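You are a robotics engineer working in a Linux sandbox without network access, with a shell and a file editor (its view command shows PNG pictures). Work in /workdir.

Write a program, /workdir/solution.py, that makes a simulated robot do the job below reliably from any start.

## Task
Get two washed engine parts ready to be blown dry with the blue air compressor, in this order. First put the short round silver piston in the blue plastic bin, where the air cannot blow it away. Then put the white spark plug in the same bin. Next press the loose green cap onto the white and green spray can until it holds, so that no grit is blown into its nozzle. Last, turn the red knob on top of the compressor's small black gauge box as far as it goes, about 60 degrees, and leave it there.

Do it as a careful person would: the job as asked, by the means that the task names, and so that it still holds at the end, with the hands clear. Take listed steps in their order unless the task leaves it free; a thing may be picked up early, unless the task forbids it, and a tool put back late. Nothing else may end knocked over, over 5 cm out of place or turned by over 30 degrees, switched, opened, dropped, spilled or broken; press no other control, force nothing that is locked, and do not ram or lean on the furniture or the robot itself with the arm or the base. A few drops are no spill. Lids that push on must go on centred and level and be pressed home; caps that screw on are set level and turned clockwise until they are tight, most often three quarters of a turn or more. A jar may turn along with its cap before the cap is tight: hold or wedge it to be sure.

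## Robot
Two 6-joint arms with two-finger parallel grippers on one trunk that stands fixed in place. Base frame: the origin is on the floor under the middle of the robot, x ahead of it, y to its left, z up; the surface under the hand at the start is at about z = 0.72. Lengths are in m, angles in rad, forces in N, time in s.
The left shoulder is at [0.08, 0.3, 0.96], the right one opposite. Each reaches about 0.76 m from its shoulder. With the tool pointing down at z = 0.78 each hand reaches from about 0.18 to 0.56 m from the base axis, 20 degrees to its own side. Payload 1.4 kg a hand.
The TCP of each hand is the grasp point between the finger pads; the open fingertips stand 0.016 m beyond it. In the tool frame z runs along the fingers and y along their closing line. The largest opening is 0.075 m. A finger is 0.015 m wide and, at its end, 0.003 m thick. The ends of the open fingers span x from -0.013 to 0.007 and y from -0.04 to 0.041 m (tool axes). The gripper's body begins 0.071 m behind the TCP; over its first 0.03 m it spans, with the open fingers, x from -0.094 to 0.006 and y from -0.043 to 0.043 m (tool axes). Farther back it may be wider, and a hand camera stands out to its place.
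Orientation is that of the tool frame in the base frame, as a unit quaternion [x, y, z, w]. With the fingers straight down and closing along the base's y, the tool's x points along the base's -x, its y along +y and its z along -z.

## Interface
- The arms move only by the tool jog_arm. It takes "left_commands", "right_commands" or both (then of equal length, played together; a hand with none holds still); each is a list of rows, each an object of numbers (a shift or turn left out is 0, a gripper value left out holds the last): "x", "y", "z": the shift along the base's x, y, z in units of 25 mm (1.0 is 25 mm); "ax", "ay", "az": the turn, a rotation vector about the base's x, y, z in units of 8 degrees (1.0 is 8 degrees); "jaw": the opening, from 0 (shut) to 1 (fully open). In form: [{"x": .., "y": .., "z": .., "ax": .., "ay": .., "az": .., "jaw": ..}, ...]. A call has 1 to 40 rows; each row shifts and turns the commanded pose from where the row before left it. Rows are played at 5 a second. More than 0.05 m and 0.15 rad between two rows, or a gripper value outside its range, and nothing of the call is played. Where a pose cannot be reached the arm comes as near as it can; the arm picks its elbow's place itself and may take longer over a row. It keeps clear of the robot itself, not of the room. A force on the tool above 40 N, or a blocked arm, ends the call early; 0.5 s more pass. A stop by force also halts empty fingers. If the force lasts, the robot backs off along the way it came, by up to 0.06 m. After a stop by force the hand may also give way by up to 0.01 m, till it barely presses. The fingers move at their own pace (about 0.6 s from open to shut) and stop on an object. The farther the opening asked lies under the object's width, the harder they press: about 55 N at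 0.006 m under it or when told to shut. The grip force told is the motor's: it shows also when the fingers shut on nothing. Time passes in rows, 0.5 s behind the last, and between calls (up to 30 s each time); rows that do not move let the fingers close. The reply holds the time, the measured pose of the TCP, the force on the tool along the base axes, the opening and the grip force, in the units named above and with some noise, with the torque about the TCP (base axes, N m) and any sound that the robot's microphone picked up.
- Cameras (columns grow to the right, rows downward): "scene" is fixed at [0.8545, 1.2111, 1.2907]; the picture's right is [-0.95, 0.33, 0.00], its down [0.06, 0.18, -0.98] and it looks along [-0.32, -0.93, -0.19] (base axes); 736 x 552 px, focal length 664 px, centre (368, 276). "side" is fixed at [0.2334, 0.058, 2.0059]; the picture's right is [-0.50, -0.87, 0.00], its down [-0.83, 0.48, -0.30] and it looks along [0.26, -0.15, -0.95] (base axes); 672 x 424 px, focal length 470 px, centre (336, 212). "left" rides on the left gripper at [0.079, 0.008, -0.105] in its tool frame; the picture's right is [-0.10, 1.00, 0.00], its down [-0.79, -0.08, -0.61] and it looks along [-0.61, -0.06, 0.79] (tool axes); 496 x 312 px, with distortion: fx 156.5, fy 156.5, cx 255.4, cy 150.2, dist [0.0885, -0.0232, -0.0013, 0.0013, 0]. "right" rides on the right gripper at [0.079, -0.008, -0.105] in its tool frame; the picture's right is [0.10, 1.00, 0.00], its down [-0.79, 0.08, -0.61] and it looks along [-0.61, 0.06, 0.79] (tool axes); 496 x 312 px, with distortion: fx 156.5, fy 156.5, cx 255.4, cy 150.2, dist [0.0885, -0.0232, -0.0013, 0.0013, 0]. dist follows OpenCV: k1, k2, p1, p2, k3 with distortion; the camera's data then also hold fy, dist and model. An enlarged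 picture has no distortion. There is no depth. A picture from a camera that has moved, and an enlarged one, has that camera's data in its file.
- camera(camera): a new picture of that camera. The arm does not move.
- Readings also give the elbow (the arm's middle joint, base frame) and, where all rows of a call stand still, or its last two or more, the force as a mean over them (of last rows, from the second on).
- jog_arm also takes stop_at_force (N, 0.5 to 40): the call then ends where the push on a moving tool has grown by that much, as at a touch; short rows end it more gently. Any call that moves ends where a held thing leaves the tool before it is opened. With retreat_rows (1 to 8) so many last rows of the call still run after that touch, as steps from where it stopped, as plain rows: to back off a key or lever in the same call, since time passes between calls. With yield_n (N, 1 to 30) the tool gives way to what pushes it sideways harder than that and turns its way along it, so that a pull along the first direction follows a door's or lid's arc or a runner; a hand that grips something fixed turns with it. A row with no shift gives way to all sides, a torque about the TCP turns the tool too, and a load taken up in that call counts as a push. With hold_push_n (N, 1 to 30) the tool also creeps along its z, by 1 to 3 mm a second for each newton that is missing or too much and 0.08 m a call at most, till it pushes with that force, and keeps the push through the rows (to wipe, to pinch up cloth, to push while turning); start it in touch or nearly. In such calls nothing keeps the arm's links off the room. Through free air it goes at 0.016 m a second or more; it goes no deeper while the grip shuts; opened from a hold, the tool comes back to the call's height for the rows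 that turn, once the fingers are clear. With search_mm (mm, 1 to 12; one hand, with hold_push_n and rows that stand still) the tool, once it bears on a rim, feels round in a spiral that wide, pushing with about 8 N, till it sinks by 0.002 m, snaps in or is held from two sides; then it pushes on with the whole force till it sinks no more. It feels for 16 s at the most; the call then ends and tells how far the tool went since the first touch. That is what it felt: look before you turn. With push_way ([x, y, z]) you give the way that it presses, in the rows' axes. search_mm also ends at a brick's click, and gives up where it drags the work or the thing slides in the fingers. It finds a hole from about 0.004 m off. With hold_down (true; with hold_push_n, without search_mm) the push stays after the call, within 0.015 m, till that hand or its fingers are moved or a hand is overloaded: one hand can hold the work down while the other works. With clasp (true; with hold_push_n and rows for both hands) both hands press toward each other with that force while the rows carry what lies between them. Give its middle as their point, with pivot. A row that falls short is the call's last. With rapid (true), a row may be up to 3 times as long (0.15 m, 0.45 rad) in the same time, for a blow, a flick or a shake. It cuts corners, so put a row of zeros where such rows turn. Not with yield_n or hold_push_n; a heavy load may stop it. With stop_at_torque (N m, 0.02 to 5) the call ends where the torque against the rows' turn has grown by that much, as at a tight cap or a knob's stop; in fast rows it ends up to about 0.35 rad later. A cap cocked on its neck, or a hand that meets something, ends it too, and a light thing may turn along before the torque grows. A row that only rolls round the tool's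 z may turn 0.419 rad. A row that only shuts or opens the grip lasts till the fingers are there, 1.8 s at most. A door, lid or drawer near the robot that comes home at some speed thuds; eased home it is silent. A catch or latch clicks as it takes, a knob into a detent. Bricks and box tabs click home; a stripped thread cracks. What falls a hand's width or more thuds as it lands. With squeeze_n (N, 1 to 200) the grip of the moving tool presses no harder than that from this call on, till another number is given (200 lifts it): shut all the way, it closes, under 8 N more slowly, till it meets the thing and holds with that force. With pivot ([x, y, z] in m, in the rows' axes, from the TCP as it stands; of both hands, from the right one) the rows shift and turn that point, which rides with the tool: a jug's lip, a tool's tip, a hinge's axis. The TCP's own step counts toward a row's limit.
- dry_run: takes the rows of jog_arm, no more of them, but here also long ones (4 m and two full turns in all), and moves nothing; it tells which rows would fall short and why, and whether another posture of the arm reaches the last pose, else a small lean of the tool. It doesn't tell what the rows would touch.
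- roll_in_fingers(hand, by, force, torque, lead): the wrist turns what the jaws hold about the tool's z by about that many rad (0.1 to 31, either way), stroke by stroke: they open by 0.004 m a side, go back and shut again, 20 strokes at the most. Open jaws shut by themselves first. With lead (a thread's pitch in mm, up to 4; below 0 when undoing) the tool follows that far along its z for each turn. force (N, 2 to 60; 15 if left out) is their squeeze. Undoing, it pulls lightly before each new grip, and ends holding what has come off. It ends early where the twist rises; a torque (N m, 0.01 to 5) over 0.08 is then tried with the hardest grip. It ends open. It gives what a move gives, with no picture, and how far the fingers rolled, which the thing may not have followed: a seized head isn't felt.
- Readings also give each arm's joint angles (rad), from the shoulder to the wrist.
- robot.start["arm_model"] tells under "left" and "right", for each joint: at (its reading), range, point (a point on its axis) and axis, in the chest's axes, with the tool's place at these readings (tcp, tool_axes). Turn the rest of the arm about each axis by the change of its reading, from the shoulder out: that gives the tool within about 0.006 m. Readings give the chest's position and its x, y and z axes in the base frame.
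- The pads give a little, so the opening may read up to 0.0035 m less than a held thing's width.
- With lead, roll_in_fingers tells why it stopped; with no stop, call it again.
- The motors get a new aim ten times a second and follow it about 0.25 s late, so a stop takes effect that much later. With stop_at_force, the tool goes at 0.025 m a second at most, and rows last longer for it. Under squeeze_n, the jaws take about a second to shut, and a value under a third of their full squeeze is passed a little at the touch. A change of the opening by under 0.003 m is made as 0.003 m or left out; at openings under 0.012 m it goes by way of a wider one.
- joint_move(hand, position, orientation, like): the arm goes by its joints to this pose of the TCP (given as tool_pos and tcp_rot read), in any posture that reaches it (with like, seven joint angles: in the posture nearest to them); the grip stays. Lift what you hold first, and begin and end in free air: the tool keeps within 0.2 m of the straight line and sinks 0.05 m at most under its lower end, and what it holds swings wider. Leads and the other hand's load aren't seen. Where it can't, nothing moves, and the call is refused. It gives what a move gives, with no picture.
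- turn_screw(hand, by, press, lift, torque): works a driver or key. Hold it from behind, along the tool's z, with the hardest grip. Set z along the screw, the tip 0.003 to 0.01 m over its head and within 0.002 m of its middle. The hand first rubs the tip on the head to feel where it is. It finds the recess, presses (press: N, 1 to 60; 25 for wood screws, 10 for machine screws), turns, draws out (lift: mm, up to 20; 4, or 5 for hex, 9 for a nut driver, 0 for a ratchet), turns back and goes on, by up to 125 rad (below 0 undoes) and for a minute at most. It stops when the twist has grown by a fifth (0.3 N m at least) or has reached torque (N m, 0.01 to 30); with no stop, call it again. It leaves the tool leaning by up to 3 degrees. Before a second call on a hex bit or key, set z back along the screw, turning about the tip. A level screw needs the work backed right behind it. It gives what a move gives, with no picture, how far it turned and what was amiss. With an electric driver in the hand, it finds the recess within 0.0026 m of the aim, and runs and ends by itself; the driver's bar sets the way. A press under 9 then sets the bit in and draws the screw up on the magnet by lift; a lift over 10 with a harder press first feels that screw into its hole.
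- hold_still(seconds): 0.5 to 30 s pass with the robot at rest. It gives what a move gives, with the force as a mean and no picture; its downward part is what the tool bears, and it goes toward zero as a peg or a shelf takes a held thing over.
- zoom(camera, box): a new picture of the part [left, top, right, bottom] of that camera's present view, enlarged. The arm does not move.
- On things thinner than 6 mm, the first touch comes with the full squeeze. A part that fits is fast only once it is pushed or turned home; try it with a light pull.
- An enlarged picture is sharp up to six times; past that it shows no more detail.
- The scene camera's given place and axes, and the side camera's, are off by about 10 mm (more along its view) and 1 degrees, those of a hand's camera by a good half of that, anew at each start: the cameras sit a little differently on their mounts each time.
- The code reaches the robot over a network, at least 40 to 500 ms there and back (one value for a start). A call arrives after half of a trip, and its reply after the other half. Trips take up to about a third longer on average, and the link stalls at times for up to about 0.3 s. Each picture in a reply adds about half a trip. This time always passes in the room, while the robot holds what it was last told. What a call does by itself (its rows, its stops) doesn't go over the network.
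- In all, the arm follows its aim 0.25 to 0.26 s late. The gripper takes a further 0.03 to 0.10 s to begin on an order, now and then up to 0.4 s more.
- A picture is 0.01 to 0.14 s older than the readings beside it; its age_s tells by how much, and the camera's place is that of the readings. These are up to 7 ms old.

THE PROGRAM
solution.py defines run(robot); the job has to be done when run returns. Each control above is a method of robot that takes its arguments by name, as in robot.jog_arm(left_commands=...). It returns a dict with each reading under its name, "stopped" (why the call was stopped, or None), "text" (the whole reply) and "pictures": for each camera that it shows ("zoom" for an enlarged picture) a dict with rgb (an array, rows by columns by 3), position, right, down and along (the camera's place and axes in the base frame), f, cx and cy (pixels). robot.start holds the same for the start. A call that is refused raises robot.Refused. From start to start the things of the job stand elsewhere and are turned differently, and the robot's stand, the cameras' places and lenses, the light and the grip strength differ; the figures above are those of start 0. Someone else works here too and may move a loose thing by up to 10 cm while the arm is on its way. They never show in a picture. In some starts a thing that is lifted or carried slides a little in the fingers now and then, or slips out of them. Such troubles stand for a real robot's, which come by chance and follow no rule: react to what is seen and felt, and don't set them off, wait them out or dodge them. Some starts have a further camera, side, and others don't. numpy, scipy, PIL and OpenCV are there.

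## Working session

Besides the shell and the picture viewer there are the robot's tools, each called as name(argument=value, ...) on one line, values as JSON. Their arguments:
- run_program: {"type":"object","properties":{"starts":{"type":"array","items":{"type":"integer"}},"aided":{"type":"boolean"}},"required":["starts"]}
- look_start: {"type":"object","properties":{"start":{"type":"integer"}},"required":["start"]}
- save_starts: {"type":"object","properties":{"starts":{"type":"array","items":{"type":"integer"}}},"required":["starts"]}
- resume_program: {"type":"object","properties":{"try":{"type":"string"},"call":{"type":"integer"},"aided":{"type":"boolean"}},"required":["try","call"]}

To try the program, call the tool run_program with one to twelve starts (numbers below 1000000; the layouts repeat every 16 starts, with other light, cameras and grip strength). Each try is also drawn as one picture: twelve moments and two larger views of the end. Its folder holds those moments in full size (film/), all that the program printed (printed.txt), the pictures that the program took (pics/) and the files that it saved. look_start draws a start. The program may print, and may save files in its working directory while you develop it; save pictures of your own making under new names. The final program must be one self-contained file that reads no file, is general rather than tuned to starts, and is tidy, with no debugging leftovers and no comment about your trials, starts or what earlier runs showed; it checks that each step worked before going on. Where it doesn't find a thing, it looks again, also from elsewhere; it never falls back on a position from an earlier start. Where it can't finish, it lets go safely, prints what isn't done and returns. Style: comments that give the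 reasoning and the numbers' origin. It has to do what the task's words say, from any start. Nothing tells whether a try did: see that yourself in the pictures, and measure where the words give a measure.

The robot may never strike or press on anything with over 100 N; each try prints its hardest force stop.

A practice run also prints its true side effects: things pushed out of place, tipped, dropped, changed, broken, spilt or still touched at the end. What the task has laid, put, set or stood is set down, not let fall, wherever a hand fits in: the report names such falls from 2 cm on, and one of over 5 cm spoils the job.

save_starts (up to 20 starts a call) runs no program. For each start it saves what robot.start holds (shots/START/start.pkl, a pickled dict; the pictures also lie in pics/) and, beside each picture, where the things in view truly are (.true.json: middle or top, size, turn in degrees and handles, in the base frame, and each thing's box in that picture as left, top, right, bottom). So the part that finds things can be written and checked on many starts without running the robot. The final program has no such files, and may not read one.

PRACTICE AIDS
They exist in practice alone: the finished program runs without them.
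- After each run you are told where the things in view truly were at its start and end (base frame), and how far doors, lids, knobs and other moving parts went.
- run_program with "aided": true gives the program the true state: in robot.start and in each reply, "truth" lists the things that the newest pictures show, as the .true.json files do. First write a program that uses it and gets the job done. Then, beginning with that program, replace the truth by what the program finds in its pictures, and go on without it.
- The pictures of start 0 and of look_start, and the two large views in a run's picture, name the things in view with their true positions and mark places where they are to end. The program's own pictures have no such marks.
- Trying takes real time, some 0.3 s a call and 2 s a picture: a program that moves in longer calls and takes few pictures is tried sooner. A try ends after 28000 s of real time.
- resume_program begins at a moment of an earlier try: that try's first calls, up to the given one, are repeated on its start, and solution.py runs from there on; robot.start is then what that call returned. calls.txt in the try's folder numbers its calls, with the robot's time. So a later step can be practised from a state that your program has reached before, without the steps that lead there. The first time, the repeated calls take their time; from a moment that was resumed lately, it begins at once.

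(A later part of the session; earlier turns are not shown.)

```bash
cd /workdir && ls && wc -l src/*.py && cat mk.sh
```

```text
__pycache__
exp
mk.sh
pics
runs
shots
solution.py
src
start0
tools
view
  258 src/a_geometry.py
  199 src/b_calibration.py
  151 src/c_planning.py
  138 src/d_arm.py
  259 src/e_seeing.py
  194 src/f_transfer.py
  381 src/g_job.py
   37 src/kin0.py
 1617 total
#!/bin/bash
# mk.sh dev|final
cd /workdir
if [ "$1" = final ]; then cat src/[a-y]_*.py > solution.py; else cat src/[a-y]_*.py exp/dev.py exp/devjob.py > solution.py; fi
python -m py_compile solution.py && wc -l solution.py
```

```bash
cd /workdir && cat src/a_geometry.py src/b_calibration.py
```

```text
from types import SimpleNamespace

import cv2
import numpy as np
from scipy import ndimage
from scipy.linalg import block_diag
from scipy.optimize import least_squares
from scipy.spatial.transform import Rotation

X, Y, Z = np.eye(3)
BENCH = 0.72  # height of the bench top, from the task


# ---------------------------------------------------------------- geometry
# A pose is a pair (position, rotation matrix); most functions take stacks of them.

def unit(v):
    return v / np.maximum(np.linalg.norm(v, axis=-1, keepdims=True), 1e-12)


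def rot(vector):
    return Rotation.from_rotvec(vector).as_matrix()


def rotvec(matrix):
    return Rotation.from_matrix(matrix).as_rotvec()


def about(axis, angle):
    """Rotation(s) about the coordinate axis 0, 1 or 2."""
    angle = np.asarray(angle, float)
    i, j = (axis + 1) % 3, (axis + 2) % 3
    R = np.zeros(angle.shape + (3, 3))
    R[..., axis, axis] = 1
    R[..., i, i] = R[..., j, j] = np.cos(angle)
    R[..., j, i] = np.sin(angle)
    R[..., i, j] = -R[..., j, i]
    return R


def apply(R, v):
    return (R @ np.asarray(v)[..., None])[..., 0]


def compose(a, b):
    return a[0] + apply(a[1], b[0]), a[1] @ b[1]


def inverse(a):
    R = np.swapaxes(a[1], -1, -2)
    return -apply(R, a[0]), R


def attitude(heading, lean, bank=0.0):
    """The tool pointing down, swung forward by lean, banked, then turned to a heading."""
    return about(2, heading) @ about(0, bank) @ about(1, np.pi - np.asarray(lean))


def length(*parts):
    return np.sqrt(sum(p * p for p in parts))


def outside(*excess):
    """Signed distance from a shape, given by how far a point exceeds each of its extents."""
    return length(*[np.maximum(e, 0) for e in excess]) + np.minimum(np.maximum.reduce(excess), 0)


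def from_box(P, centre, half, rounding=0.0):
    return outside(*[np.abs(P[..., i] - centre[i]) - (half[i] - rounding) for i in range(3)]) - rounding


def from_cylinder(P, radius, low, high, axis=2, rounding=0.0):
    return outside(length(P[..., axis - 1], P[..., axis - 2]) - (radius - rounding),
                   np.abs(P[..., axis] - (low + high) / 2) - ((high - low) / 2 - rounding)) - rounding


# ---------------------------------------------------------------- the arm
# Link sizes as in robot.start["arm_model"]. Joints: base yaw, shoulder, elbow, wrist pitch,
# wrist swing, roll; the three pitch angles add up to the tool's angle from straight up.

BASE = {'left': np.array([0.06, 0.3, 0.96]), 'right': np.array([0.06, -0.3, 0.96])}
SHOULDER, UPPER_ARM, FOREARM, FOREARM_BEND, WRIST_LINK = 0.02, 0.264, 0.2522, 0.2404, 0.074
WRIST = np.array([-0.044, 0, -0.1663])  # where the last two axes meet, in the tool frame
# The joint ranges less 0.15 rad for the joints' offsets. The elbow stays 0.3 rad short of
# straight, where it would no longer follow a pose smoothly.
Q_LOW = np.array([-1.4, -1.41, FOREARM_BEND + 0.3, -1.41, -1.41, -1.95])
Q_HIGH = np.array([1.4, 1.95, 2.95, 1.41, 1.41, 1.95])


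def chain(side, q):
    """Elbow, wrist pitch joint and tool pose at the joint angles q."""
    yaw, upper = q[..., 0], q[..., 1]
    fore, pitch = upper + q[..., 2] - FOREARM_BEND, upper + q[..., 2] + q[..., 3]
    out = np.stack([np.cos(yaw), np.sin(yaw), 0 * yaw], -1)

    def link(size, angle):
        return size * (np.sin(angle)[..., None] * out + np.cos(angle)[..., None] * Z)

    elbow = BASE[side] + SHOULDER * out + link(UPPER_ARM, upper)
    wrist = elbow + link(FOREARM, fore)
    R = about(2, yaw) @ about(1, pitch) @ about(0, q[..., 4]) @ about(2, q[..., 5])
    return elbow, wrist, (wrist + link(WRIST_LINK, pitch) - R @ WRIST, R)


def forward(side, q):
    return chain(side, q)[2]


def jacobian(side, q, point=(0, 0, 0)):
    """How a point of the tool shifts (three rows) and the tool turns (three more) with each joint."""
    position, R = forward(side, np.r_[[q], q + 1e-5 * np.eye(6)])
    position = position + R @ point
    return np.c_[position[1:] - position[0], rotvec(R[1:] @ R[0].T)].T / 1e-5


def joints_for(side, pose):
    """Joint angles for a tool pose. Out of reach, the elbow's angle runs on below straight."""
    w = pose[0] + pose[1] @ WRIST - BASE[side]
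    yaw = np.arctan2(w[..., 1], w[..., 0])
    M = about(2, -yaw) @ pose[1]
    pitch = np.arctan2(M[..., 0, 2], M[..., 2, 2]) % (2 * np.pi)
    out = np.hypot(w[..., 0], w[..., 1]) - SHOULDER - WRIST_LINK * np.sin(pitch)
    up = w[..., 2] - WRIST_LINK * np.cos(pitch)
    cosine = (out ** 2 + up ** 2 - UPPER_ARM ** 2 - FOREARM ** 2) / (2 * UPPER_ARM * FOREARM)
    bend = np.arccos(np.clip(cosine, -1, 1))
    upper = np.arctan2(out, up) - np.arctan2(FOREARM * np.sin(bend), UPPER_ARM + FOREARM * np.cos(bend))
    elbow = bend + FOREARM_BEND
    return np.stack([yaw, upper, elbow - 3 * np.maximum(cosine - 1, 0), pitch - upper - elbow,
                     -np.arcsin(np.clip(M[..., 1, 2], -1, 1)), np.arctan2(M[..., 1, 0], M[..., 1, 1])], -1)


def beyond_range(q, margin=0.0):
    return (np.maximum(Q_LOW + margin - q, 0) + np.maximum(q - Q_HIGH + margin, 0)).sum(-1)


def beads(corners, radius, spacing=0.009):
    """Spheres (x, y, z, radius) strung along a line through the corners."""
    corners = np.array(corners, float)
    runs = [np.linspace(a, b, int(np.ceil(np.linalg.norm(b - a) / spacing)), endpoint=False)
            for a, b in zip(corners, corners[1:])]
    points = np.concatenate(runs + [corners[-1:]])
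    return np.c_[points, np.full(len(points), radius)]


def hand_parts(side, opening):
    """Both fingers, the body and the camera as spheres in the tool frame, measured in pictures."""
    parts = []
    for s in (-1, 1):
        def at(x, thickness, z):
            return x, s * (opening / 2 + thickness), z
        # A finger is a right triangle that thickens from 3 mm at its tip to 28 mm at its base.
        parts.append(np.r_[
            beads([at(.006, .026, -.068), at(.006, .026, -.056), at(.006, .009, -.02), at(.006, .0015, .014),
                   at(-.006, .0015, .014), at(-.05, .012, -.036), at(-.096, .026, -.057),
                   at(-.096, .026, -.068), at(.006, .026, -.068)], .002),
            beads([at(.006, .002, -.056), at(.006, .002, .005)], .002),
            beads([at(-.096, .002, -.057), at(-.05, .002, -.036), at(-.014, .002, .005)], .002)])
    parts.append(np.r_[beads([(-.002, -.034, -.079), (-.002, .034, -.079), (-.086, .034, -.079),
                              (-.086, -.034, -.079), (-.002, -.034, -.079)], .009, .014),    # rail plate
                       beads([(-.044, 0, -.09), (-.044, 0, -.19)], .03, .02),                # motors
                       beads([(-.08, 0, -.1)], .018)])
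    y = 0.008 if side == 'left' else -0.008
    parts.append(np.r_[beads([(-.01, y, -.125), (.07, y, -.125)], .006), beads([(.088, y, -.123)], .018)])
    return parts


FINGERS = 2 * len(hand_parts('left', 0)[0])  # so many of the hand's spheres are the fingers'


def arm_spheres(side, q, carried):
    """Centres and radii of spheres round the arm's links and those carried in the tool frame."""
    elbow, wrist, (p, R) = chain(side, q)
    centres = [wrist + (elbow - wrist) * t for t in np.linspace(0, 1, 7)]
    centres += [BASE[side] + (elbow - BASE[side]) * t for t in (0.5, 0.75)]
    # The wrist's swing motor stands out at right angles to the tool and does not roll with it.
    swing_axis = R @ about(2, -q[..., 5]) @ X
    centres += [p + R @ WRIST - swing_axis * d for d in (0.04, 0.065)]
    centres = np.stack(centres, -2)
    hand = p[..., None, :] + carried[:, :3] @ np.swapaxes(R, -1, -2)
    return np.concatenate([hand, centres], -2), np.r_[carried[:, 3], np.full(centres.shape[-2], 0.042)]


# ---------------------------------------------------------------- the things
# Sizes are measured in enlarged pictures. The frames of the piston, the plug and the cap lie in
# their middles, with z along their axes (toward the crown, the thread and the top); those of the
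# can and the bin lie in the middle of their feet, with the bin's low end at its -y. The
# compressor's frame is in the middle of its knob, with y toward the tank's wheeled end.

ROUND = {'piston': (0.030, 0.0235), 'plug': (0.008, 0.035), 'cap': (0.0324, 0.023)}  # radius, half length
CAN_R, CAN_H, CAN_SEAT = 0.0328, 0.1615, 0.131
BIN_HALF, BIN_H, BIN_SILL, BIN_FLOOR = (0.0725, 0.1175), 0.125, 0.065, 0.004
UPRIGHT, LYING, UPSIDE_DOWN = about(1, np.array([0, 0.5, 1]) * np.pi)


def below_middle(name, R):
    """How far a round thing, turned like this, reaches down from its middle."""
    radius, half = ROUND[name]
    steep = np.minimum(np.abs(R[..., 2, 2]), 1)
    return half * steep + radius * np.sqrt(1 - steep ** 2)


def body_spheres(name):
    """A round thing as spheres in its own frame."""
    radius, half = ROUND[name]
    if name == 'plug':  # only its hexagon is as thick as the full radius
        return np.r_[beads([(0, 0, -0.03), (0, 0, 0.03)], 0.006), [(0, 0, 0.008, radius)]]
    return np.concatenate([beads(about(2, np.arange(20) * np.pi / 10) @ (radius - 0.004, 0, z), 0.004)
                           for z in (0.004 - half, 0, half - 0.004)])


def placed(pose, spheres):
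    return np.c_[pose[0] + spheres[:, :3] @ pose[1].T, spheres[:, 3]]


def from_bin(P):
    x, y, z = np.abs(P[..., 0]), P[..., 1], P[..., 2]
    side = outside(np.abs(x - 0.0712) - 0.003, np.abs(y) - BIN_HALF[1], z - BIN_H)
    back = outside(x - BIN_HALF[0], np.abs(y - 0.1115) - 0.006, z - BIN_H)  # with its stacking lip
    sill = outside(x - BIN_HALF[0], np.abs(y + 0.1155) - 0.003, z - BIN_SILL)
    posts = outside(np.abs(x - 0.0655) - 0.007, np.abs(y + 0.1155) - 0.002, z - BIN_H)
    return np.minimum.reduce([side, back, sill, posts])


def from_compressor(P):
    return np.minimum.reduce([
        from_box(P, (.004, .004, -.056), (.037, .037, .044), .006),               # gauge box
        from_cylinder(P - (0, .004, -.05), .024, -.053, 0, 0),                    # gauge
        from_box(P, (.008, -.18, 0), (.085, .11, .085), .015),                    # motor
        from_cylinder(P - (.008, 0, -.195), .119, -.42, .069, 1, .055),           # tank
        from_cylinder(P - (.008, -.017, -.336), .073, -.137, .137, 0, .008)])     # wheels


def from_can(P):
    return np.minimum.reduce([from_cylinder(P, CAN_R, 0, 0.128), from_cylinder(P, 0.028, 0.1, 0.147, 2, 0.016),
                              from_cylinder(P, 0.009, 0.1, CAN_H)])


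# For each thing: the signed distance from it, and the corners of a box that holds it.
SHAPES = {
    **{name: (lambda P, r=r, h=h: from_cylinder(P, r, -h, h), (-r, -r, -h), (r, r, h)) for name, (r, h) in ROUND.items()},
    'can': (from_can, (-.033, -.033, 0), (.033, .033, .162)),
    'bin': (from_bin, (-.075, -.119, 0), (.075, .119, .125)),
    'knob': (lambda P: from_cylinder(P, 0.014, -0.013, 0.013), (-.014, -.014, -.013), (.014, .014, .013)),
    'compressor': (from_compressor, (-.13, -.42, -.41), (.146, .07, .085)),
    # The plate that carries the arms, in the base frame.
    'stand': (lambda P: from_box(P, (0, 0, .87), (.175, .43, .025)), (-.175, -.43, .845), (.175, .43, .895)),
    'beyond': (lambda P: -P[..., 0], (0, -2, 0), (1, 2, 2)),
}


def from_thing(name, pose, P, within=np.inf):
    """Distances of points from a thing; those beyond `within` are only bounded from below."""
    distance, low, high = SHAPES[name]
    local = (P - pose[0]) @ pose[1]
    result = np.maximum(low - local, local - high).max(-1)
    near = result < within
    result[near] = distance(local[near])
    return result


# ---------------------------------------------------------------- self-calibration
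# The readings are off by up to 6 degrees, mainly through a constant offset in each joint. These
# offsets and the seat of the hand's camera are found from the hand's own pictures: the two rays
# to any spot that shows in two pictures have to meet.

# What is found, with its expected spread: five joint offsets (the base yaw's would only turn
# the whole frame), the gains of the four joints' sag, and the camera's turn and shift.
SPREAD = np.r_[0.01, 0.015, 0.05, 0.05, 0.05, [0.3] * 4, [0.006] * 3, [0.0045] * 3]
SLACK = np.r_[[0.002] * 3, [0.0007] * 3]  # what is left over at a single pose, in rad and m


class Calibration:
    """Turns an arm's readings into true poses, in a frame of that arm's own."""

    def __init__(self, side):
        self.side, self.values, self.doubt = side, np.zeros(len(SPREAD)), SPREAD
        self.frame = np.zeros(3), np.eye(3)  # sets the bench level and at its known height

    def joint_errors(self, q):
        # Each joint gives way in proportion to the torque of the weight beyond it.
        pitch = q[..., 1] + q[..., 2] + q[..., 3]
        wrist = 0.12 * np.sin(pitch) * np.cos(q[..., 4])
        elbow = wrist + 0.4 * np.sin(q[..., 1] + q[..., 2] - FOREARM_BEND)
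        shoulder = elbow + 0.7 * np.sin(q[..., 1])
        torques = np.stack([shoulder, elbow, wrist, 0.06 * np.cos(pitch) * np.sin(q[..., 4])], -1)
        errors = np.zeros(q.shape) + np.r_[0, self.values[:5]]
        errors[..., 1:5] += torques * np.radians([0.45, 2.0, 4.5, 6.0]) * (1 + self.values[5:9])
        return errors

    def tool(self, q):
        return compose(self.frame, forward(self.side, q + self.joint_errors(q)))

    def to_room(self, points):
        return self.frame[0] + points @ self.frame[1].T

    def camera(self, q, mount):
        return compose(self.tool(q), (mount[0] + self.values[12:], rot(self.values[9:12]) @ mount[1]))

    def place(self, view):
        """Gives a view of this arm's camera its true pose, and marks what the hand hides in it."""
        view.pose = self.camera(view.q, view.mount)
        view.free[:] = 1
        for part in hand_parts(self.side, view.width)[:3] + view.load:
            view.hide(placed(self.tool(view.q), part), 0.0015 + 1.5 * self.doubt[12:].max())
        return view

    def readings_for(self, pose):
        true = joints_for(self.side, compose(inverse(self.frame), pose))
        return true - self.joint_errors(true - self.joint_errors(true))


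class View:
    """A picture with its lens and its camera's pose (columns: right, down, along)."""

    def __init__(self, picture):
        self.rgb = picture['rgb']
        self.size = np.array(self.rgb.shape[1::-1])
        self.focal = np.array([picture['f'], picture.get('fy', picture['f'])])
        self.centre = np.array([picture['cx'], picture['cy']])
        self.dist = np.asarray(picture.get('dist', np.zeros(5)), float)
        axes = np.array([picture['right'], picture['down'], picture['along']]).T
        self.pose = np.array(picture['position']), rot(rotvec(axes))
        self.free = np.ones(self.rgb.shape[:2], np.uint8)  # 0 where the hand hides the room
        self.maps = {}

    def project(self, P):
        """Pixels of points; those that no part of the lens sees land far outside the picture."""
        local = (P - self.pose[0]) @ self.pose[1]
        depth = np.maximum(local[..., 2], 1e-6)
        x, y = local[..., 0] / depth, local[..., 1] / depth
        k1, k2, p1, p2, k3 = self.dist
        r2 = x * x + y * y
        near = np.minimum(r2, 4.0)  # the polynomial folds back beyond the picture's corners
        gain = 1 + near * (k1 + near * (k2 + near * k3))
        bent = np.stack([x * gain + 2 * p1 * x * y + p2 * (near + 2 * x * x),
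                         y * gain + 2 * p2 * x * y + p1 * (near + 2 * y * y)], -1)
        return np.where(r2[..., None] < 9, self.centre + self.focal * bent, -1e4)

    def local_rays(self, pixels):
        flat = ((np.asarray(pixels, float) - self.centre) / self.focal).reshape(-1, 1, 2)
        flat = cv2.undistortPointsIter(flat, np.eye(3), self.dist, None, None, (3, 30, 1e-7))[:, 0]
        return unit(np.c_[flat, np.ones(len(flat))])

    def rays(self, pixels):
        return self.local_rays(pixels) @ self.pose[1].T

    def hide(self, spheres, margin):
        """Marks the part of the picture that a convex body, given as spheres, covers."""
        points = (spheres[:, None, :3] + (spheres[:, None, 3:] + margin) * np.r_[np.eye(3), -np.eye(3)]).reshape(-1, 3)
        pixels = self.project(points)
        pixels = pixels[pixels[:, 0] > -1e4]
        if len(pixels) > 2:
            cv2.fillConvexPoly(self.free, cv2.convexHull(pixels.astype(np.int32)), 0)


def keypoints(view, zoomed):
    """Rays, descriptors and the rays' errors for the spots in a picture and an enlarged part of it."""
    rest = view.free.copy()
    corners = view.project(zoomed.pose[0] + zoomed.rays([(0, 0), zoomed.size])).astype(int)
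    cv2.rectangle(rest, corners[0], corners[1], 0, -1)
    rays, words, errors = [np.zeros((0, 3))], [np.zeros((0, 128))], [np.zeros(0)]
    for picture, mask in ((view, rest), (zoomed, zoomed.free)):
        # The square root evens out the grain between the dark and the bright parts.
        grey = np.sqrt(cv2.cvtColor(picture.rgb, cv2.COLOR_RGB2GRAY).astype(np.float32) + 4)
        grey = np.clip(128 + 45 * (grey - cv2.GaussianBlur(grey, (0, 0), 12)), 0, 255).astype(np.uint8)
        sift = cv2.SIFT_create(900, contrastThreshold=0.012, enable_precise_upscale=True)
        spots, found = sift.detectAndCompute(grey, mask)
        if spots:
            rays.append(picture.local_rays([np.add(spot.pt, 0.5) for spot in spots]))
            words.append(np.sqrt(found / found.sum(1, keepdims=True)))
            errors.append(np.array([0.3 + 0.08 * spot.size for spot in spots]) * rays[-1][:, 2] ** 1.5 / picture.focal[0])
    return np.concatenate(rays), np.concatenate(words), np.concatenate(errors)


class Matches:
    """Pairs of spots that look alike and whose rays pass each other within the angle gate."""

    def __init__(self, views, keys, gate, ratio):
        found = [np.zeros((0, 9))]
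        for i, j in zip(*np.triu_indices(len(views), 1)):
            base = views[j].pose[0] - views[i].pose[0]
            if np.linalg.norm(base) < 0.02 or min(len(keys[i][0]), len(keys[j][0])) < 2:
                continue
            a, b = keys[i][0] @ views[i].pose[1].T, keys[j][0] @ views[j].pose[1].T
            unlike = np.sqrt(np.maximum(1 - keys[i][1] @ keys[j][1].T, 0))
            mate, two = unlike.argmin(1), np.partition(unlike, 1, axis=1)
            good = (two[:, 0] < ratio * two[:, 1]) & (unlike.argmin(0)[mate] == np.arange(len(mate)))
            good &= np.abs((unit(np.cross(base, a)) * b[mate]).sum(1)) < gate
            good &= (b[mate] - a) @ unit(base) < gate  # the rays meet in front of the cameras
            found.append(np.c_[np.tile((i, j), (good.sum(), 1)), keys[i][0][good], keys[j][0][mate[good]],
                               np.hypot(keys[i][2][good], keys[j][2][mate[good]])])
        found = np.concatenate(found)
        self.i, self.j = found[:, :2].T.astype(int)
        self.a, self.b, self.error = found[:, 2:5], found[:, 5:8], found[:, 8]

    def misses(self, position, R):
        """By how much the rays miss each other, in units of their error, for these camera poses."""
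        a, b = apply(R[self.i], self.a), apply(R[self.j], self.b)
        base = unit(position[self.j] - position[self.i])
        u, v = np.cross(base, a), np.cross(base, b)
        return (u * b).sum(1) / np.sqrt(((u * u + v * v).sum(1)) / 2 + 1e-4) / self.error

    def points(self, position, R):
        """Where the rays meet, and the error of each point's height."""
        a, b = apply(R[self.i], self.a), apply(R[self.j], self.b)
        normal = np.cross(a, b)
        sine = np.maximum(np.linalg.norm(normal, axis=1), 1e-6)
        depth = (np.cross(position[self.j] - position[self.i], b) * normal).sum(1) / sine ** 2
        return position[self.i] + a * depth[:, None], np.abs(depth) * self.error / sine


def calibrate(cal, stations):
    """Fits the calibration to pairs of a picture and an enlarged part of it; gives the spots found."""
    views = [view for view, _ in stations]
    keys = [keypoints(*station) for station in stations]
    q = np.array([view.q for view in views])
    mounts = tuple(np.array([view.mount[k] for view in views]) for k in (0, 1))
    count = len(SPREAD)

    def poses(x):
        cal.values, slack = x[:count] * SPREAD, x[count:].reshape(-1, 6) * SLACK
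        position, R = cal.camera(q, mounts)
        return position + slack[:, 3:], rot(slack[:, :3]) @ R

    x = np.r_[cal.values / SPREAD, np.zeros(6 * len(views))]
    # First with a wide gate and only the clearest matches; wrong ones lose their weight by degrees.
    for gate, ratio, scales in ((0.1, 0.75, (30, 20, 14, 10, 7, 5, 4, 3, 2, 2)), (0.012, 0.88, (2, 1.5, 1.5))):
        for view, *pose in zip(views, *poses(x)):
            view.pose = tuple(pose)
        pairs = Matches(views, keys, gate, ratio)
        for scale in scales:
            e = pairs.misses(*poses(x))
            J = np.stack([pairs.misses(*poses(x + 1e-3 * step)) - e for step in np.eye(len(x))], 1) / 1e-3
            weight = 0.5 / (scale + e * e / scale) ** 2
            H = J.T @ (J * weight[:, None]) + np.eye(len(x))
            x = x - np.linalg.solve(H, J.T @ (weight * e) + x)
    good = np.abs(pairs.misses(*poses(x))) < 1.5
    points, errors = pairs.points(*poses(x))
    cal.doubt = np.sqrt(np.diag(np.linalg.inv(H))[:count]) * SPREAD
    return points[good], errors[good]


def level(cal, points, errors):
    """Turns and shifts the arm's frame so that the spots on the bench lie level at its height."""
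    near = (np.abs(points[:, 2] - BENCH) < 0.04) & (errors < 0.01)
    middle = np.array([0.5, 0.2, BENCH])
    points, errors = points[near] - middle, np.hypot(errors[near], 0.0007)
    A = np.c_[np.ones(len(points)), points[:, :2]]
    planes = np.stack(np.meshgrid(np.arange(-.03, .03, .001), *[np.arange(-.024, .025, .004)] * 2), -1).reshape(-1, 3)
    support = np.array([np.exp(-0.5 * ((A @ plane - points[:, 2]) / (errors + 0.001)) ** 2) @ (1 / errors) for plane in planes])
    plane = planes[support.argmax()]
    for _ in range(8):
        weight = 1 / (errors + (A @ plane - points[:, 2]) ** 2 / (2 * errors)) ** 2
        plane = np.linalg.solve(A.T @ (A * weight[:, None]) + np.diag([1e3, 1e4, 1e4]), A.T @ (weight * points[:, 2]))
    R = rot([-plane[2], plane[1], 0])
    cal.frame = compose((middle - R @ (middle + plane[0] * Z), R), cal.frame)
    return int((np.abs(A @ plane - points[:, 2]) < 2 * errors).sum())
```

```bash
cd /workdir && cat src/c_planning.py src/d_arm.py
```

```text
# ---------------------------------------------------------------- planning

class Failed(Exception):
    """A step could not be done; the message says what went wrong."""


def cheapest(cost, low, high, screen, cells=None, rounds=40):
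    """The cheapest points of a box and their costs, found by varying the best ones so far.

    The quick cost `screen` weeds out hopeless starts. With cell sizes for the first coordinates,
    only each cell's best point is kept, which gives a choice of different solutions."""
    rng = np.random.default_rng(0)
    low, high = np.array(low, float), np.array(high, float)
    cells = (high - low + 1e-9) / 300 if cells is None else cells
    x = rng.uniform(low, high, (30 * 50 * rounds, len(low)))
    x = x[np.argsort(screen(x))[:40 * rounds]]
    c = cost(x)
    for i in range(rounds + 1):
        order = np.argsort(c)
        firsts = np.unique(np.floor(x[order, :len(cells)] / cells), axis=0, return_index=True)[1]
        keep = order[np.sort(firsts)][:150]
        x, c = x[keep], c[keep]
        if i < rounds:
            steps = rng.normal(size=(300, len(low))) * (rng.uniform(size=(300, len(low))) < 0.5)
            steps *= (high - low) * np.exp(rng.uniform(np.log(0.005), np.log(0.15), (300, 1)))
            more = np.clip(x[(len(x) * rng.uniform(size=300) ** 2).astype(int)] + steps, low, high)
            x, c = np.r_[x, more], np.r_[c, cost(more)]
    return x, c


class Space:
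    """The room that one arm has with a given opening and load, among the things as they stand."""
    AMPLE = 0.035  # more clearance than this is of no interest

    def __init__(self, arm, things, opening, load=None, floor=BENCH):
        self.side, self.cal, self.margin, self.floor = arm.side, arm.cal, arm.margin, floor
        self.things = dict(things, stand=(np.zeros(3), np.eye(3)))
        self.spheres = np.concatenate(hand_parts(arm.side, opening))
        if load is not None:
            self.spheres = np.r_[self.spheres, load]
        centres, radii = arm_spheres(arm.other.side, arm.other.q, np.array([(-.03, 0, -.07, .1), (.088, 0, -.123, .03)]))
        self.other = centres, radii

    def distances(self, points):
        """The points' distances from each obstacle, the bench last."""
        found = [from_thing(name, pose, points, self.AMPLE + 0.045 + self.margin) for name, pose in self.things.items()]
        apart = np.full(points.shape[:-1], 1.0)
        near = np.abs(points[..., 1] - self.other[0][:, 1].mean()) < 0.3
        apart[near] = (np.linalg.norm(points[near][:, None] - self.other[0], axis=-1) - self.other[1]).min(-1)
        return np.stack(found + [apart, points[..., 2] - self.floor], -2)

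    def gaps(self, q):
        """For joint readings q: how far each sphere of the arm is from each obstacle."""
        centres, radii = arm_spheres(self.side, q + self.cal.joint_errors(q), self.spheres)
        return self.distances(self.cal.to_room(centres)) - radii - self.margin

    def clearance(self, q):
        """The least distance from any obstacle but the bench."""
        return self.gaps(q)[..., :-1, :].min((-1, -2))

    def route(self, start, goal, upright=None):
        """A smooth path of joint readings that keeps as clear as it can.

        With upright, an axis in the tool frame, that axis stays near the vertical."""
        ends = np.minimum(self.gaps(np.array([start, goal])).min((0, 2)), 0.006) - 0.002
        # First guesses: straight, then ever higher over the things, then also drawn in.
        for height, inward in ((0, 0), (0.22, 0), (0.3, 0), (0.3, 0.1), (0.42, 0.1), (0.15, 0.15)):
            path = self.relaxed(self.arch(start, goal, BENCH + height, inward), upright)
            fine = resampled(path, 4 * len(path))
            if (self.gaps(fine).min((0, 2)) > ends).all() and self.overreach(fine, path).max() < 0.06:
                return path
        raise Failed('no clear way for the %s arm' % self.side)

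    def arch(self, start, goal, height, inward):
        count = int(np.clip(travel(np.linspace(start, goal, 5)).sum() / 0.02 + 8 + 12 * (height > BENCH), 8, 44))
        t = np.linspace(0, 1, count)[:, None]
        if height <= BENCH:
            return start + (goal - start) * t
        across = np.clip(2 * t - 0.5, 0, 1)
        position, R = self.cal.tool(start + (goal - start) * across)
        raised = np.minimum(4 * np.minimum(t, 1 - t), 1)
        position = position + raised * (Z * np.maximum(height - position[:, 2:], 0)
                                        - inward * unit((position - BASE[self.side]) * (1, 1, 0)))
        path = np.clip(self.cal.readings_for((position, R)), Q_LOW, Q_HIGH)
        path[0], path[-1] = start, goal
        return path

    @staticmethod
    def overreach(q, path):
        """How far q is beyond the joints' ranges, widened to hold the path's ends."""
        low, high = np.min([Q_LOW, path[0], path[-1]], 0), np.max([Q_HIGH, path[0], path[-1]], 0)
        return np.maximum(low - q, 0) + np.maximum(q - high, 0)

    def relaxed(self, path, upright):
        """Pulls a path taut while the obstacles push it off (damped Gauss-Newton)."""
        groups = np.arange(0, len(self.spheres) + 11, 24)

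        def strain(q):
            gaps = np.minimum.reduceat(self.gaps(q), groups, -1)
            gaps[..., -1, :] += 0.015  # the bench is even and well known
            gaps = gaps.reshape(q.shape[:-1] + (-1,))
            parts = [np.maximum(self.AMPLE - gaps, 0) / 0.03 + np.maximum(0.012 - gaps, 0) / 0.002,
                     self.overreach(q, path) / 0.01]
            if upright is not None:
                parts.append((self.cal.tool(q)[1] @ upright)[..., :2] / 0.4)
            return np.concatenate(parts, -1)

        steps = np.diff(np.eye(len(path)), axis=0)
        bends = np.diff(steps, axis=0)
        stiffness = np.kron(steps.T @ steps / 0.02 ** 2 + bends.T @ bends / 0.005 ** 2, np.diag(LEVER ** 2))

        def energy(q):
            return (strain(q[1:-1]) ** 2).sum() + q.ravel() @ stiffness @ q.ravel()

        now, damping = energy(path), 1e4
        for _ in range(40):
            e = strain(path[1:-1] + np.r_[[np.zeros(6)], 1e-3 * np.eye(6)][:, None])
            J = np.moveaxis(e[1:] - e[0], 0, -1) / 1e-3
            H = block_diag(*(np.swapaxes(J, 1, 2) @ J)) + stiffness[6:-6, 6:-6]
            slope = np.einsum('nij,ni->nj', J, e[0]).ravel() + (stiffness @ path.ravel())[6:-6]
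            for _ in range(6):
                trial = path.copy()
                trial[1:-1] -= np.linalg.solve(H + damping * np.diag(np.tile(LEVER ** 2, len(J))), slope).reshape(-1, 6)
                after = energy(trial)
                if after < now:
                    break
                damping *= 5
            gain = now - after
            if gain > 0:
                path, now, damping = trial, after, damping / 3
            if gain < 0.002 * now:
                break
        return path


LEVER = np.array([0.45, 0.45, 0.4, 0.25, 0.18, 0.12])  # about how far each joint moves the hand, m/rad


def travel(path):
    """How far the farthest-moving part of the hand goes in each step of a path."""
    position, R = forward('left', path)
    corners = position[:, None] + np.array([(0, 0, .016), (-.1, 0, -.07), (.09, 0, -.12)]) @ np.swapaxes(R, 1, 2)
    return np.linalg.norm(np.diff(corners, axis=0), axis=-1).max(-1)


def resampled(path, count, marks=None):
    """Points along a path, evenly spaced in `marks` (by default in the points' numbers)."""
    marks = np.arange(len(path)) if marks is None else marks
    return np.stack([np.interp(np.linspace(0, marks[-1], count), marks, joint) for joint in path.T], -1)


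# ---------------------------------------------------------------- driving an arm

OPEN = 0.075
# By friction each joint stays this far behind its command (rad), as measured in small steps.
PLAY = np.array([0.005, 0.015, 0.005, 0.006, 0.007, 0.007])
STIFFNESS = np.array([80, 80, 80, 10, 10, 10])  # N m/rad, from the readings' lag under a known push


class Slipped(Failed):
    """The held thing has left the fingers."""


class Arm:
    def __init__(self, robot, side):
        self.robot, self.side, self.cal = robot, side, Calibration(side)
        self.other, self.sounds = None, []
        self.margin = 0.025          # how far the hand may be from where it is thought to be
        self.load, self.least_width = None, 0.0  # spheres round a held thing; the least opening that holds it
        self.take(robot.start)
        self.mount = compose(inverse(self.read), View(robot.start['pictures'][side]).pose)
        self.aim = self.q            # the command, in joint angles
        self.slack = np.zeros(6)     # where each joint stands in its play, from -1 to 1
        self.opening = self.width    # the opening that was asked for

    def take(self, reply):
        side = self.side
        self.read = np.array(reply[side + '_tool_pos']), Rotation.from_quat(reply[side + '_tcp_rot']).as_matrix()
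        self.q = joints_for(side, self.read)
        self.width, self.force = reply[side + '_width'], np.array(reply[side + '_force'])
        self.reply = reply
        self.sounds.append(str(reply.get('heard')))

    @property
    def pose(self):
        return self.cal.tool(self.q)

    def play(self, aims, rest=0, jaw=None, **options):
        """One call: a row to each aim, then some still rows. Tells why it stopped early, or None."""
        position, R = forward(self.side, np.r_[[self.aim], np.reshape(aims, (-1, 6))])
        rows = []
        for shift, turn in zip(np.diff(position, axis=0), R[1:] @ np.swapaxes(R[:-1], 1, 2)):
            turn = rotvec(turn)
            parts = int(max(np.linalg.norm(shift) / 0.048, np.linalg.norm(turn) / 0.145)) + 1  # a row's limits
            step = np.r_[shift / 0.025, np.degrees(turn) / 8] / parts
            rows += [dict(zip(('x', 'y', 'z', 'ax', 'ay', 'az'), map(float, step))) for _ in range(parts)]
        rows += [{'x': 0.0} for _ in range(rest)]
        if jaw is not None:
            self.opening = jaw
            rows[0]['jaw'] = float(np.clip(jaw / OPEN, 0, 1))
        self.take(self.robot.jog_arm(**{self.side + '_commands': rows}, **options))
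        stopped = self.reply['stopped']
        if stopped:
            self.aim, self.slack = self.q, np.zeros(6)
        elif len(aims):
            self.aim = aims[-1]
        if self.load is not None and (self.width < self.least_width or 'left the tool' in (stopped or '')):
            self.load = None
            raise Slipped('it slipped out of the fingers')
        return stopped

    def run(self, path, **options):
        """Goes along joint readings, one a row, leading each joint by its play."""
        aims, aim, before = [], self.aim, self.q
        for q in path:
            # A joint that has next to nothing to do is not thrown right across its play.
            slack = np.clip(self.slack + (q - before) / 0.002, -1, 1)
            aim = aim + (q - before) + PLAY * (slack - self.slack)
            self.slack, before = slack, q
            aims.append(aim)
        stopped = self.play(aims, **options)
        if not stopped:  # a joint that went too far now stands within its play
            self.slack = np.clip(self.slack + (path[-1] - self.q) / PLAY, -1, 1)
        return stopped

    def settle(self, q, within):
        """Corrects by the readings till the hand is where it is wanted, but leans on nothing."""
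        position, R = forward(self.side, q)
        weights, spent = np.r_[1, 1, 1, [0.1] * 3], np.zeros(3)  # a turn counts as at 0.1 m from the TCP
        for i in range(8):  # at full stretch the arm scatters, so ever less has to do
            off = weights * np.r_[position - self.read[0], rotvec(R @ self.read[1].T)]
            if np.linalg.norm(off) < within + 0.0004 * i or np.linalg.norm(spent) > 0.025:
                break
            # The joints with the least play do most of it.
            J = weights[:, None] * jacobian(self.side, self.q)
            step = np.linalg.solve(J.T @ J + np.diag(6 * PLAY) ** 2, J.T @ off)
            before = self.read[0]
            if self.run([self.q + step]):
                break
            spent += J[:3] @ step - (self.read[0] - before)

    def follow(self, path, space=None, within=0.004, pace=0.03):
        """Drives along a path: slower, and with more corrections, the nearer the obstacles are."""
        path = resampled(path, 3 * len(path) - 2)
        room = np.full(len(path), Space.AMPLE) if space is None else space.gaps(path)[..., :-1, :].min((1, 2))
        steps = travel(path)
        ahead = np.cumsum(steps[::-1])[::-1]  # the last rows are short, since soft joints overshoot
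        stride = np.clip(np.minimum(0.7 * (room[1:] - 0.003), 0.6 * ahead), 0.006, pace)
        turn = np.abs(np.diff(path, axis=0)[:, [0, 3, 4, 5]]).sum(1) + np.abs(np.diff(path[:, 1] + path[:, 2]))
        marks = np.r_[0, np.cumsum(np.maximum(steps / stride, turn / 0.11) + 1e-6)]
        rows = resampled(np.c_[path, room], int(np.ceil(marks[-1])) + 1, marks)[1:]
        while len(rows):
            # The hand is set right before it goes into a tight place, and after every few rows in it.
            tight = np.r_[rows[:30, 6] < 0.018, True]
            count = min(4 * tight[0], len(rows))
            count += np.argmax(tight[count:])
            stopped = self.run(rows[:count, :6])
            if stopped:
                raise Failed('the %s arm was stopped: %s' % (self.side, stopped))
            if count < len(rows) and rows[count, 6] < 0.018:
                self.settle(rows[count - 1, :6], 0.003)
            rows = rows[count:]
        self.settle(path[-1], within)

    def line(self, pose):
        """Joint readings along the straight line from here to a pose."""
        (a, A), t = self.pose, np.linspace(0, 1, 8)[:, None]
        return self.cal.readings_for((a + (pose[0] - a) * t, rot(rotvec(pose[1] @ A.T) * t) @ A))

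    def look(self, box=None):
        if box is None:
            picture = self.robot.camera(camera=self.side)['pictures'][self.side]
        else:
            picture = self.robot.zoom(camera=self.side, box=[int(b) for b in box])['pictures']['zoom']
        view = View(picture)
        view.q, view.mount, view.width = self.q, compose(inverse(self.read), view.pose), self.width
        view.load = [] if self.load is None else [self.load]
        return self.cal.place(view)

    def look_at(self, point, size):
        """A whole picture, and one enlarged to show so far round a point."""
        self.play([], rest=1)
        whole = self.look()
        span = np.abs(whole.project(point + size * np.r_[whole.pose[1].T, -whole.pose[1].T]) - whole.project(point)).max()
        half = whole.size / 2 * np.clip(2 * span / whole.size[1], 1 / 6, 1 / 2)
        middle = np.clip(whole.project(point), half, whole.size - half)
        return [whole, self.look(np.r_[middle - half, middle + half])]
```

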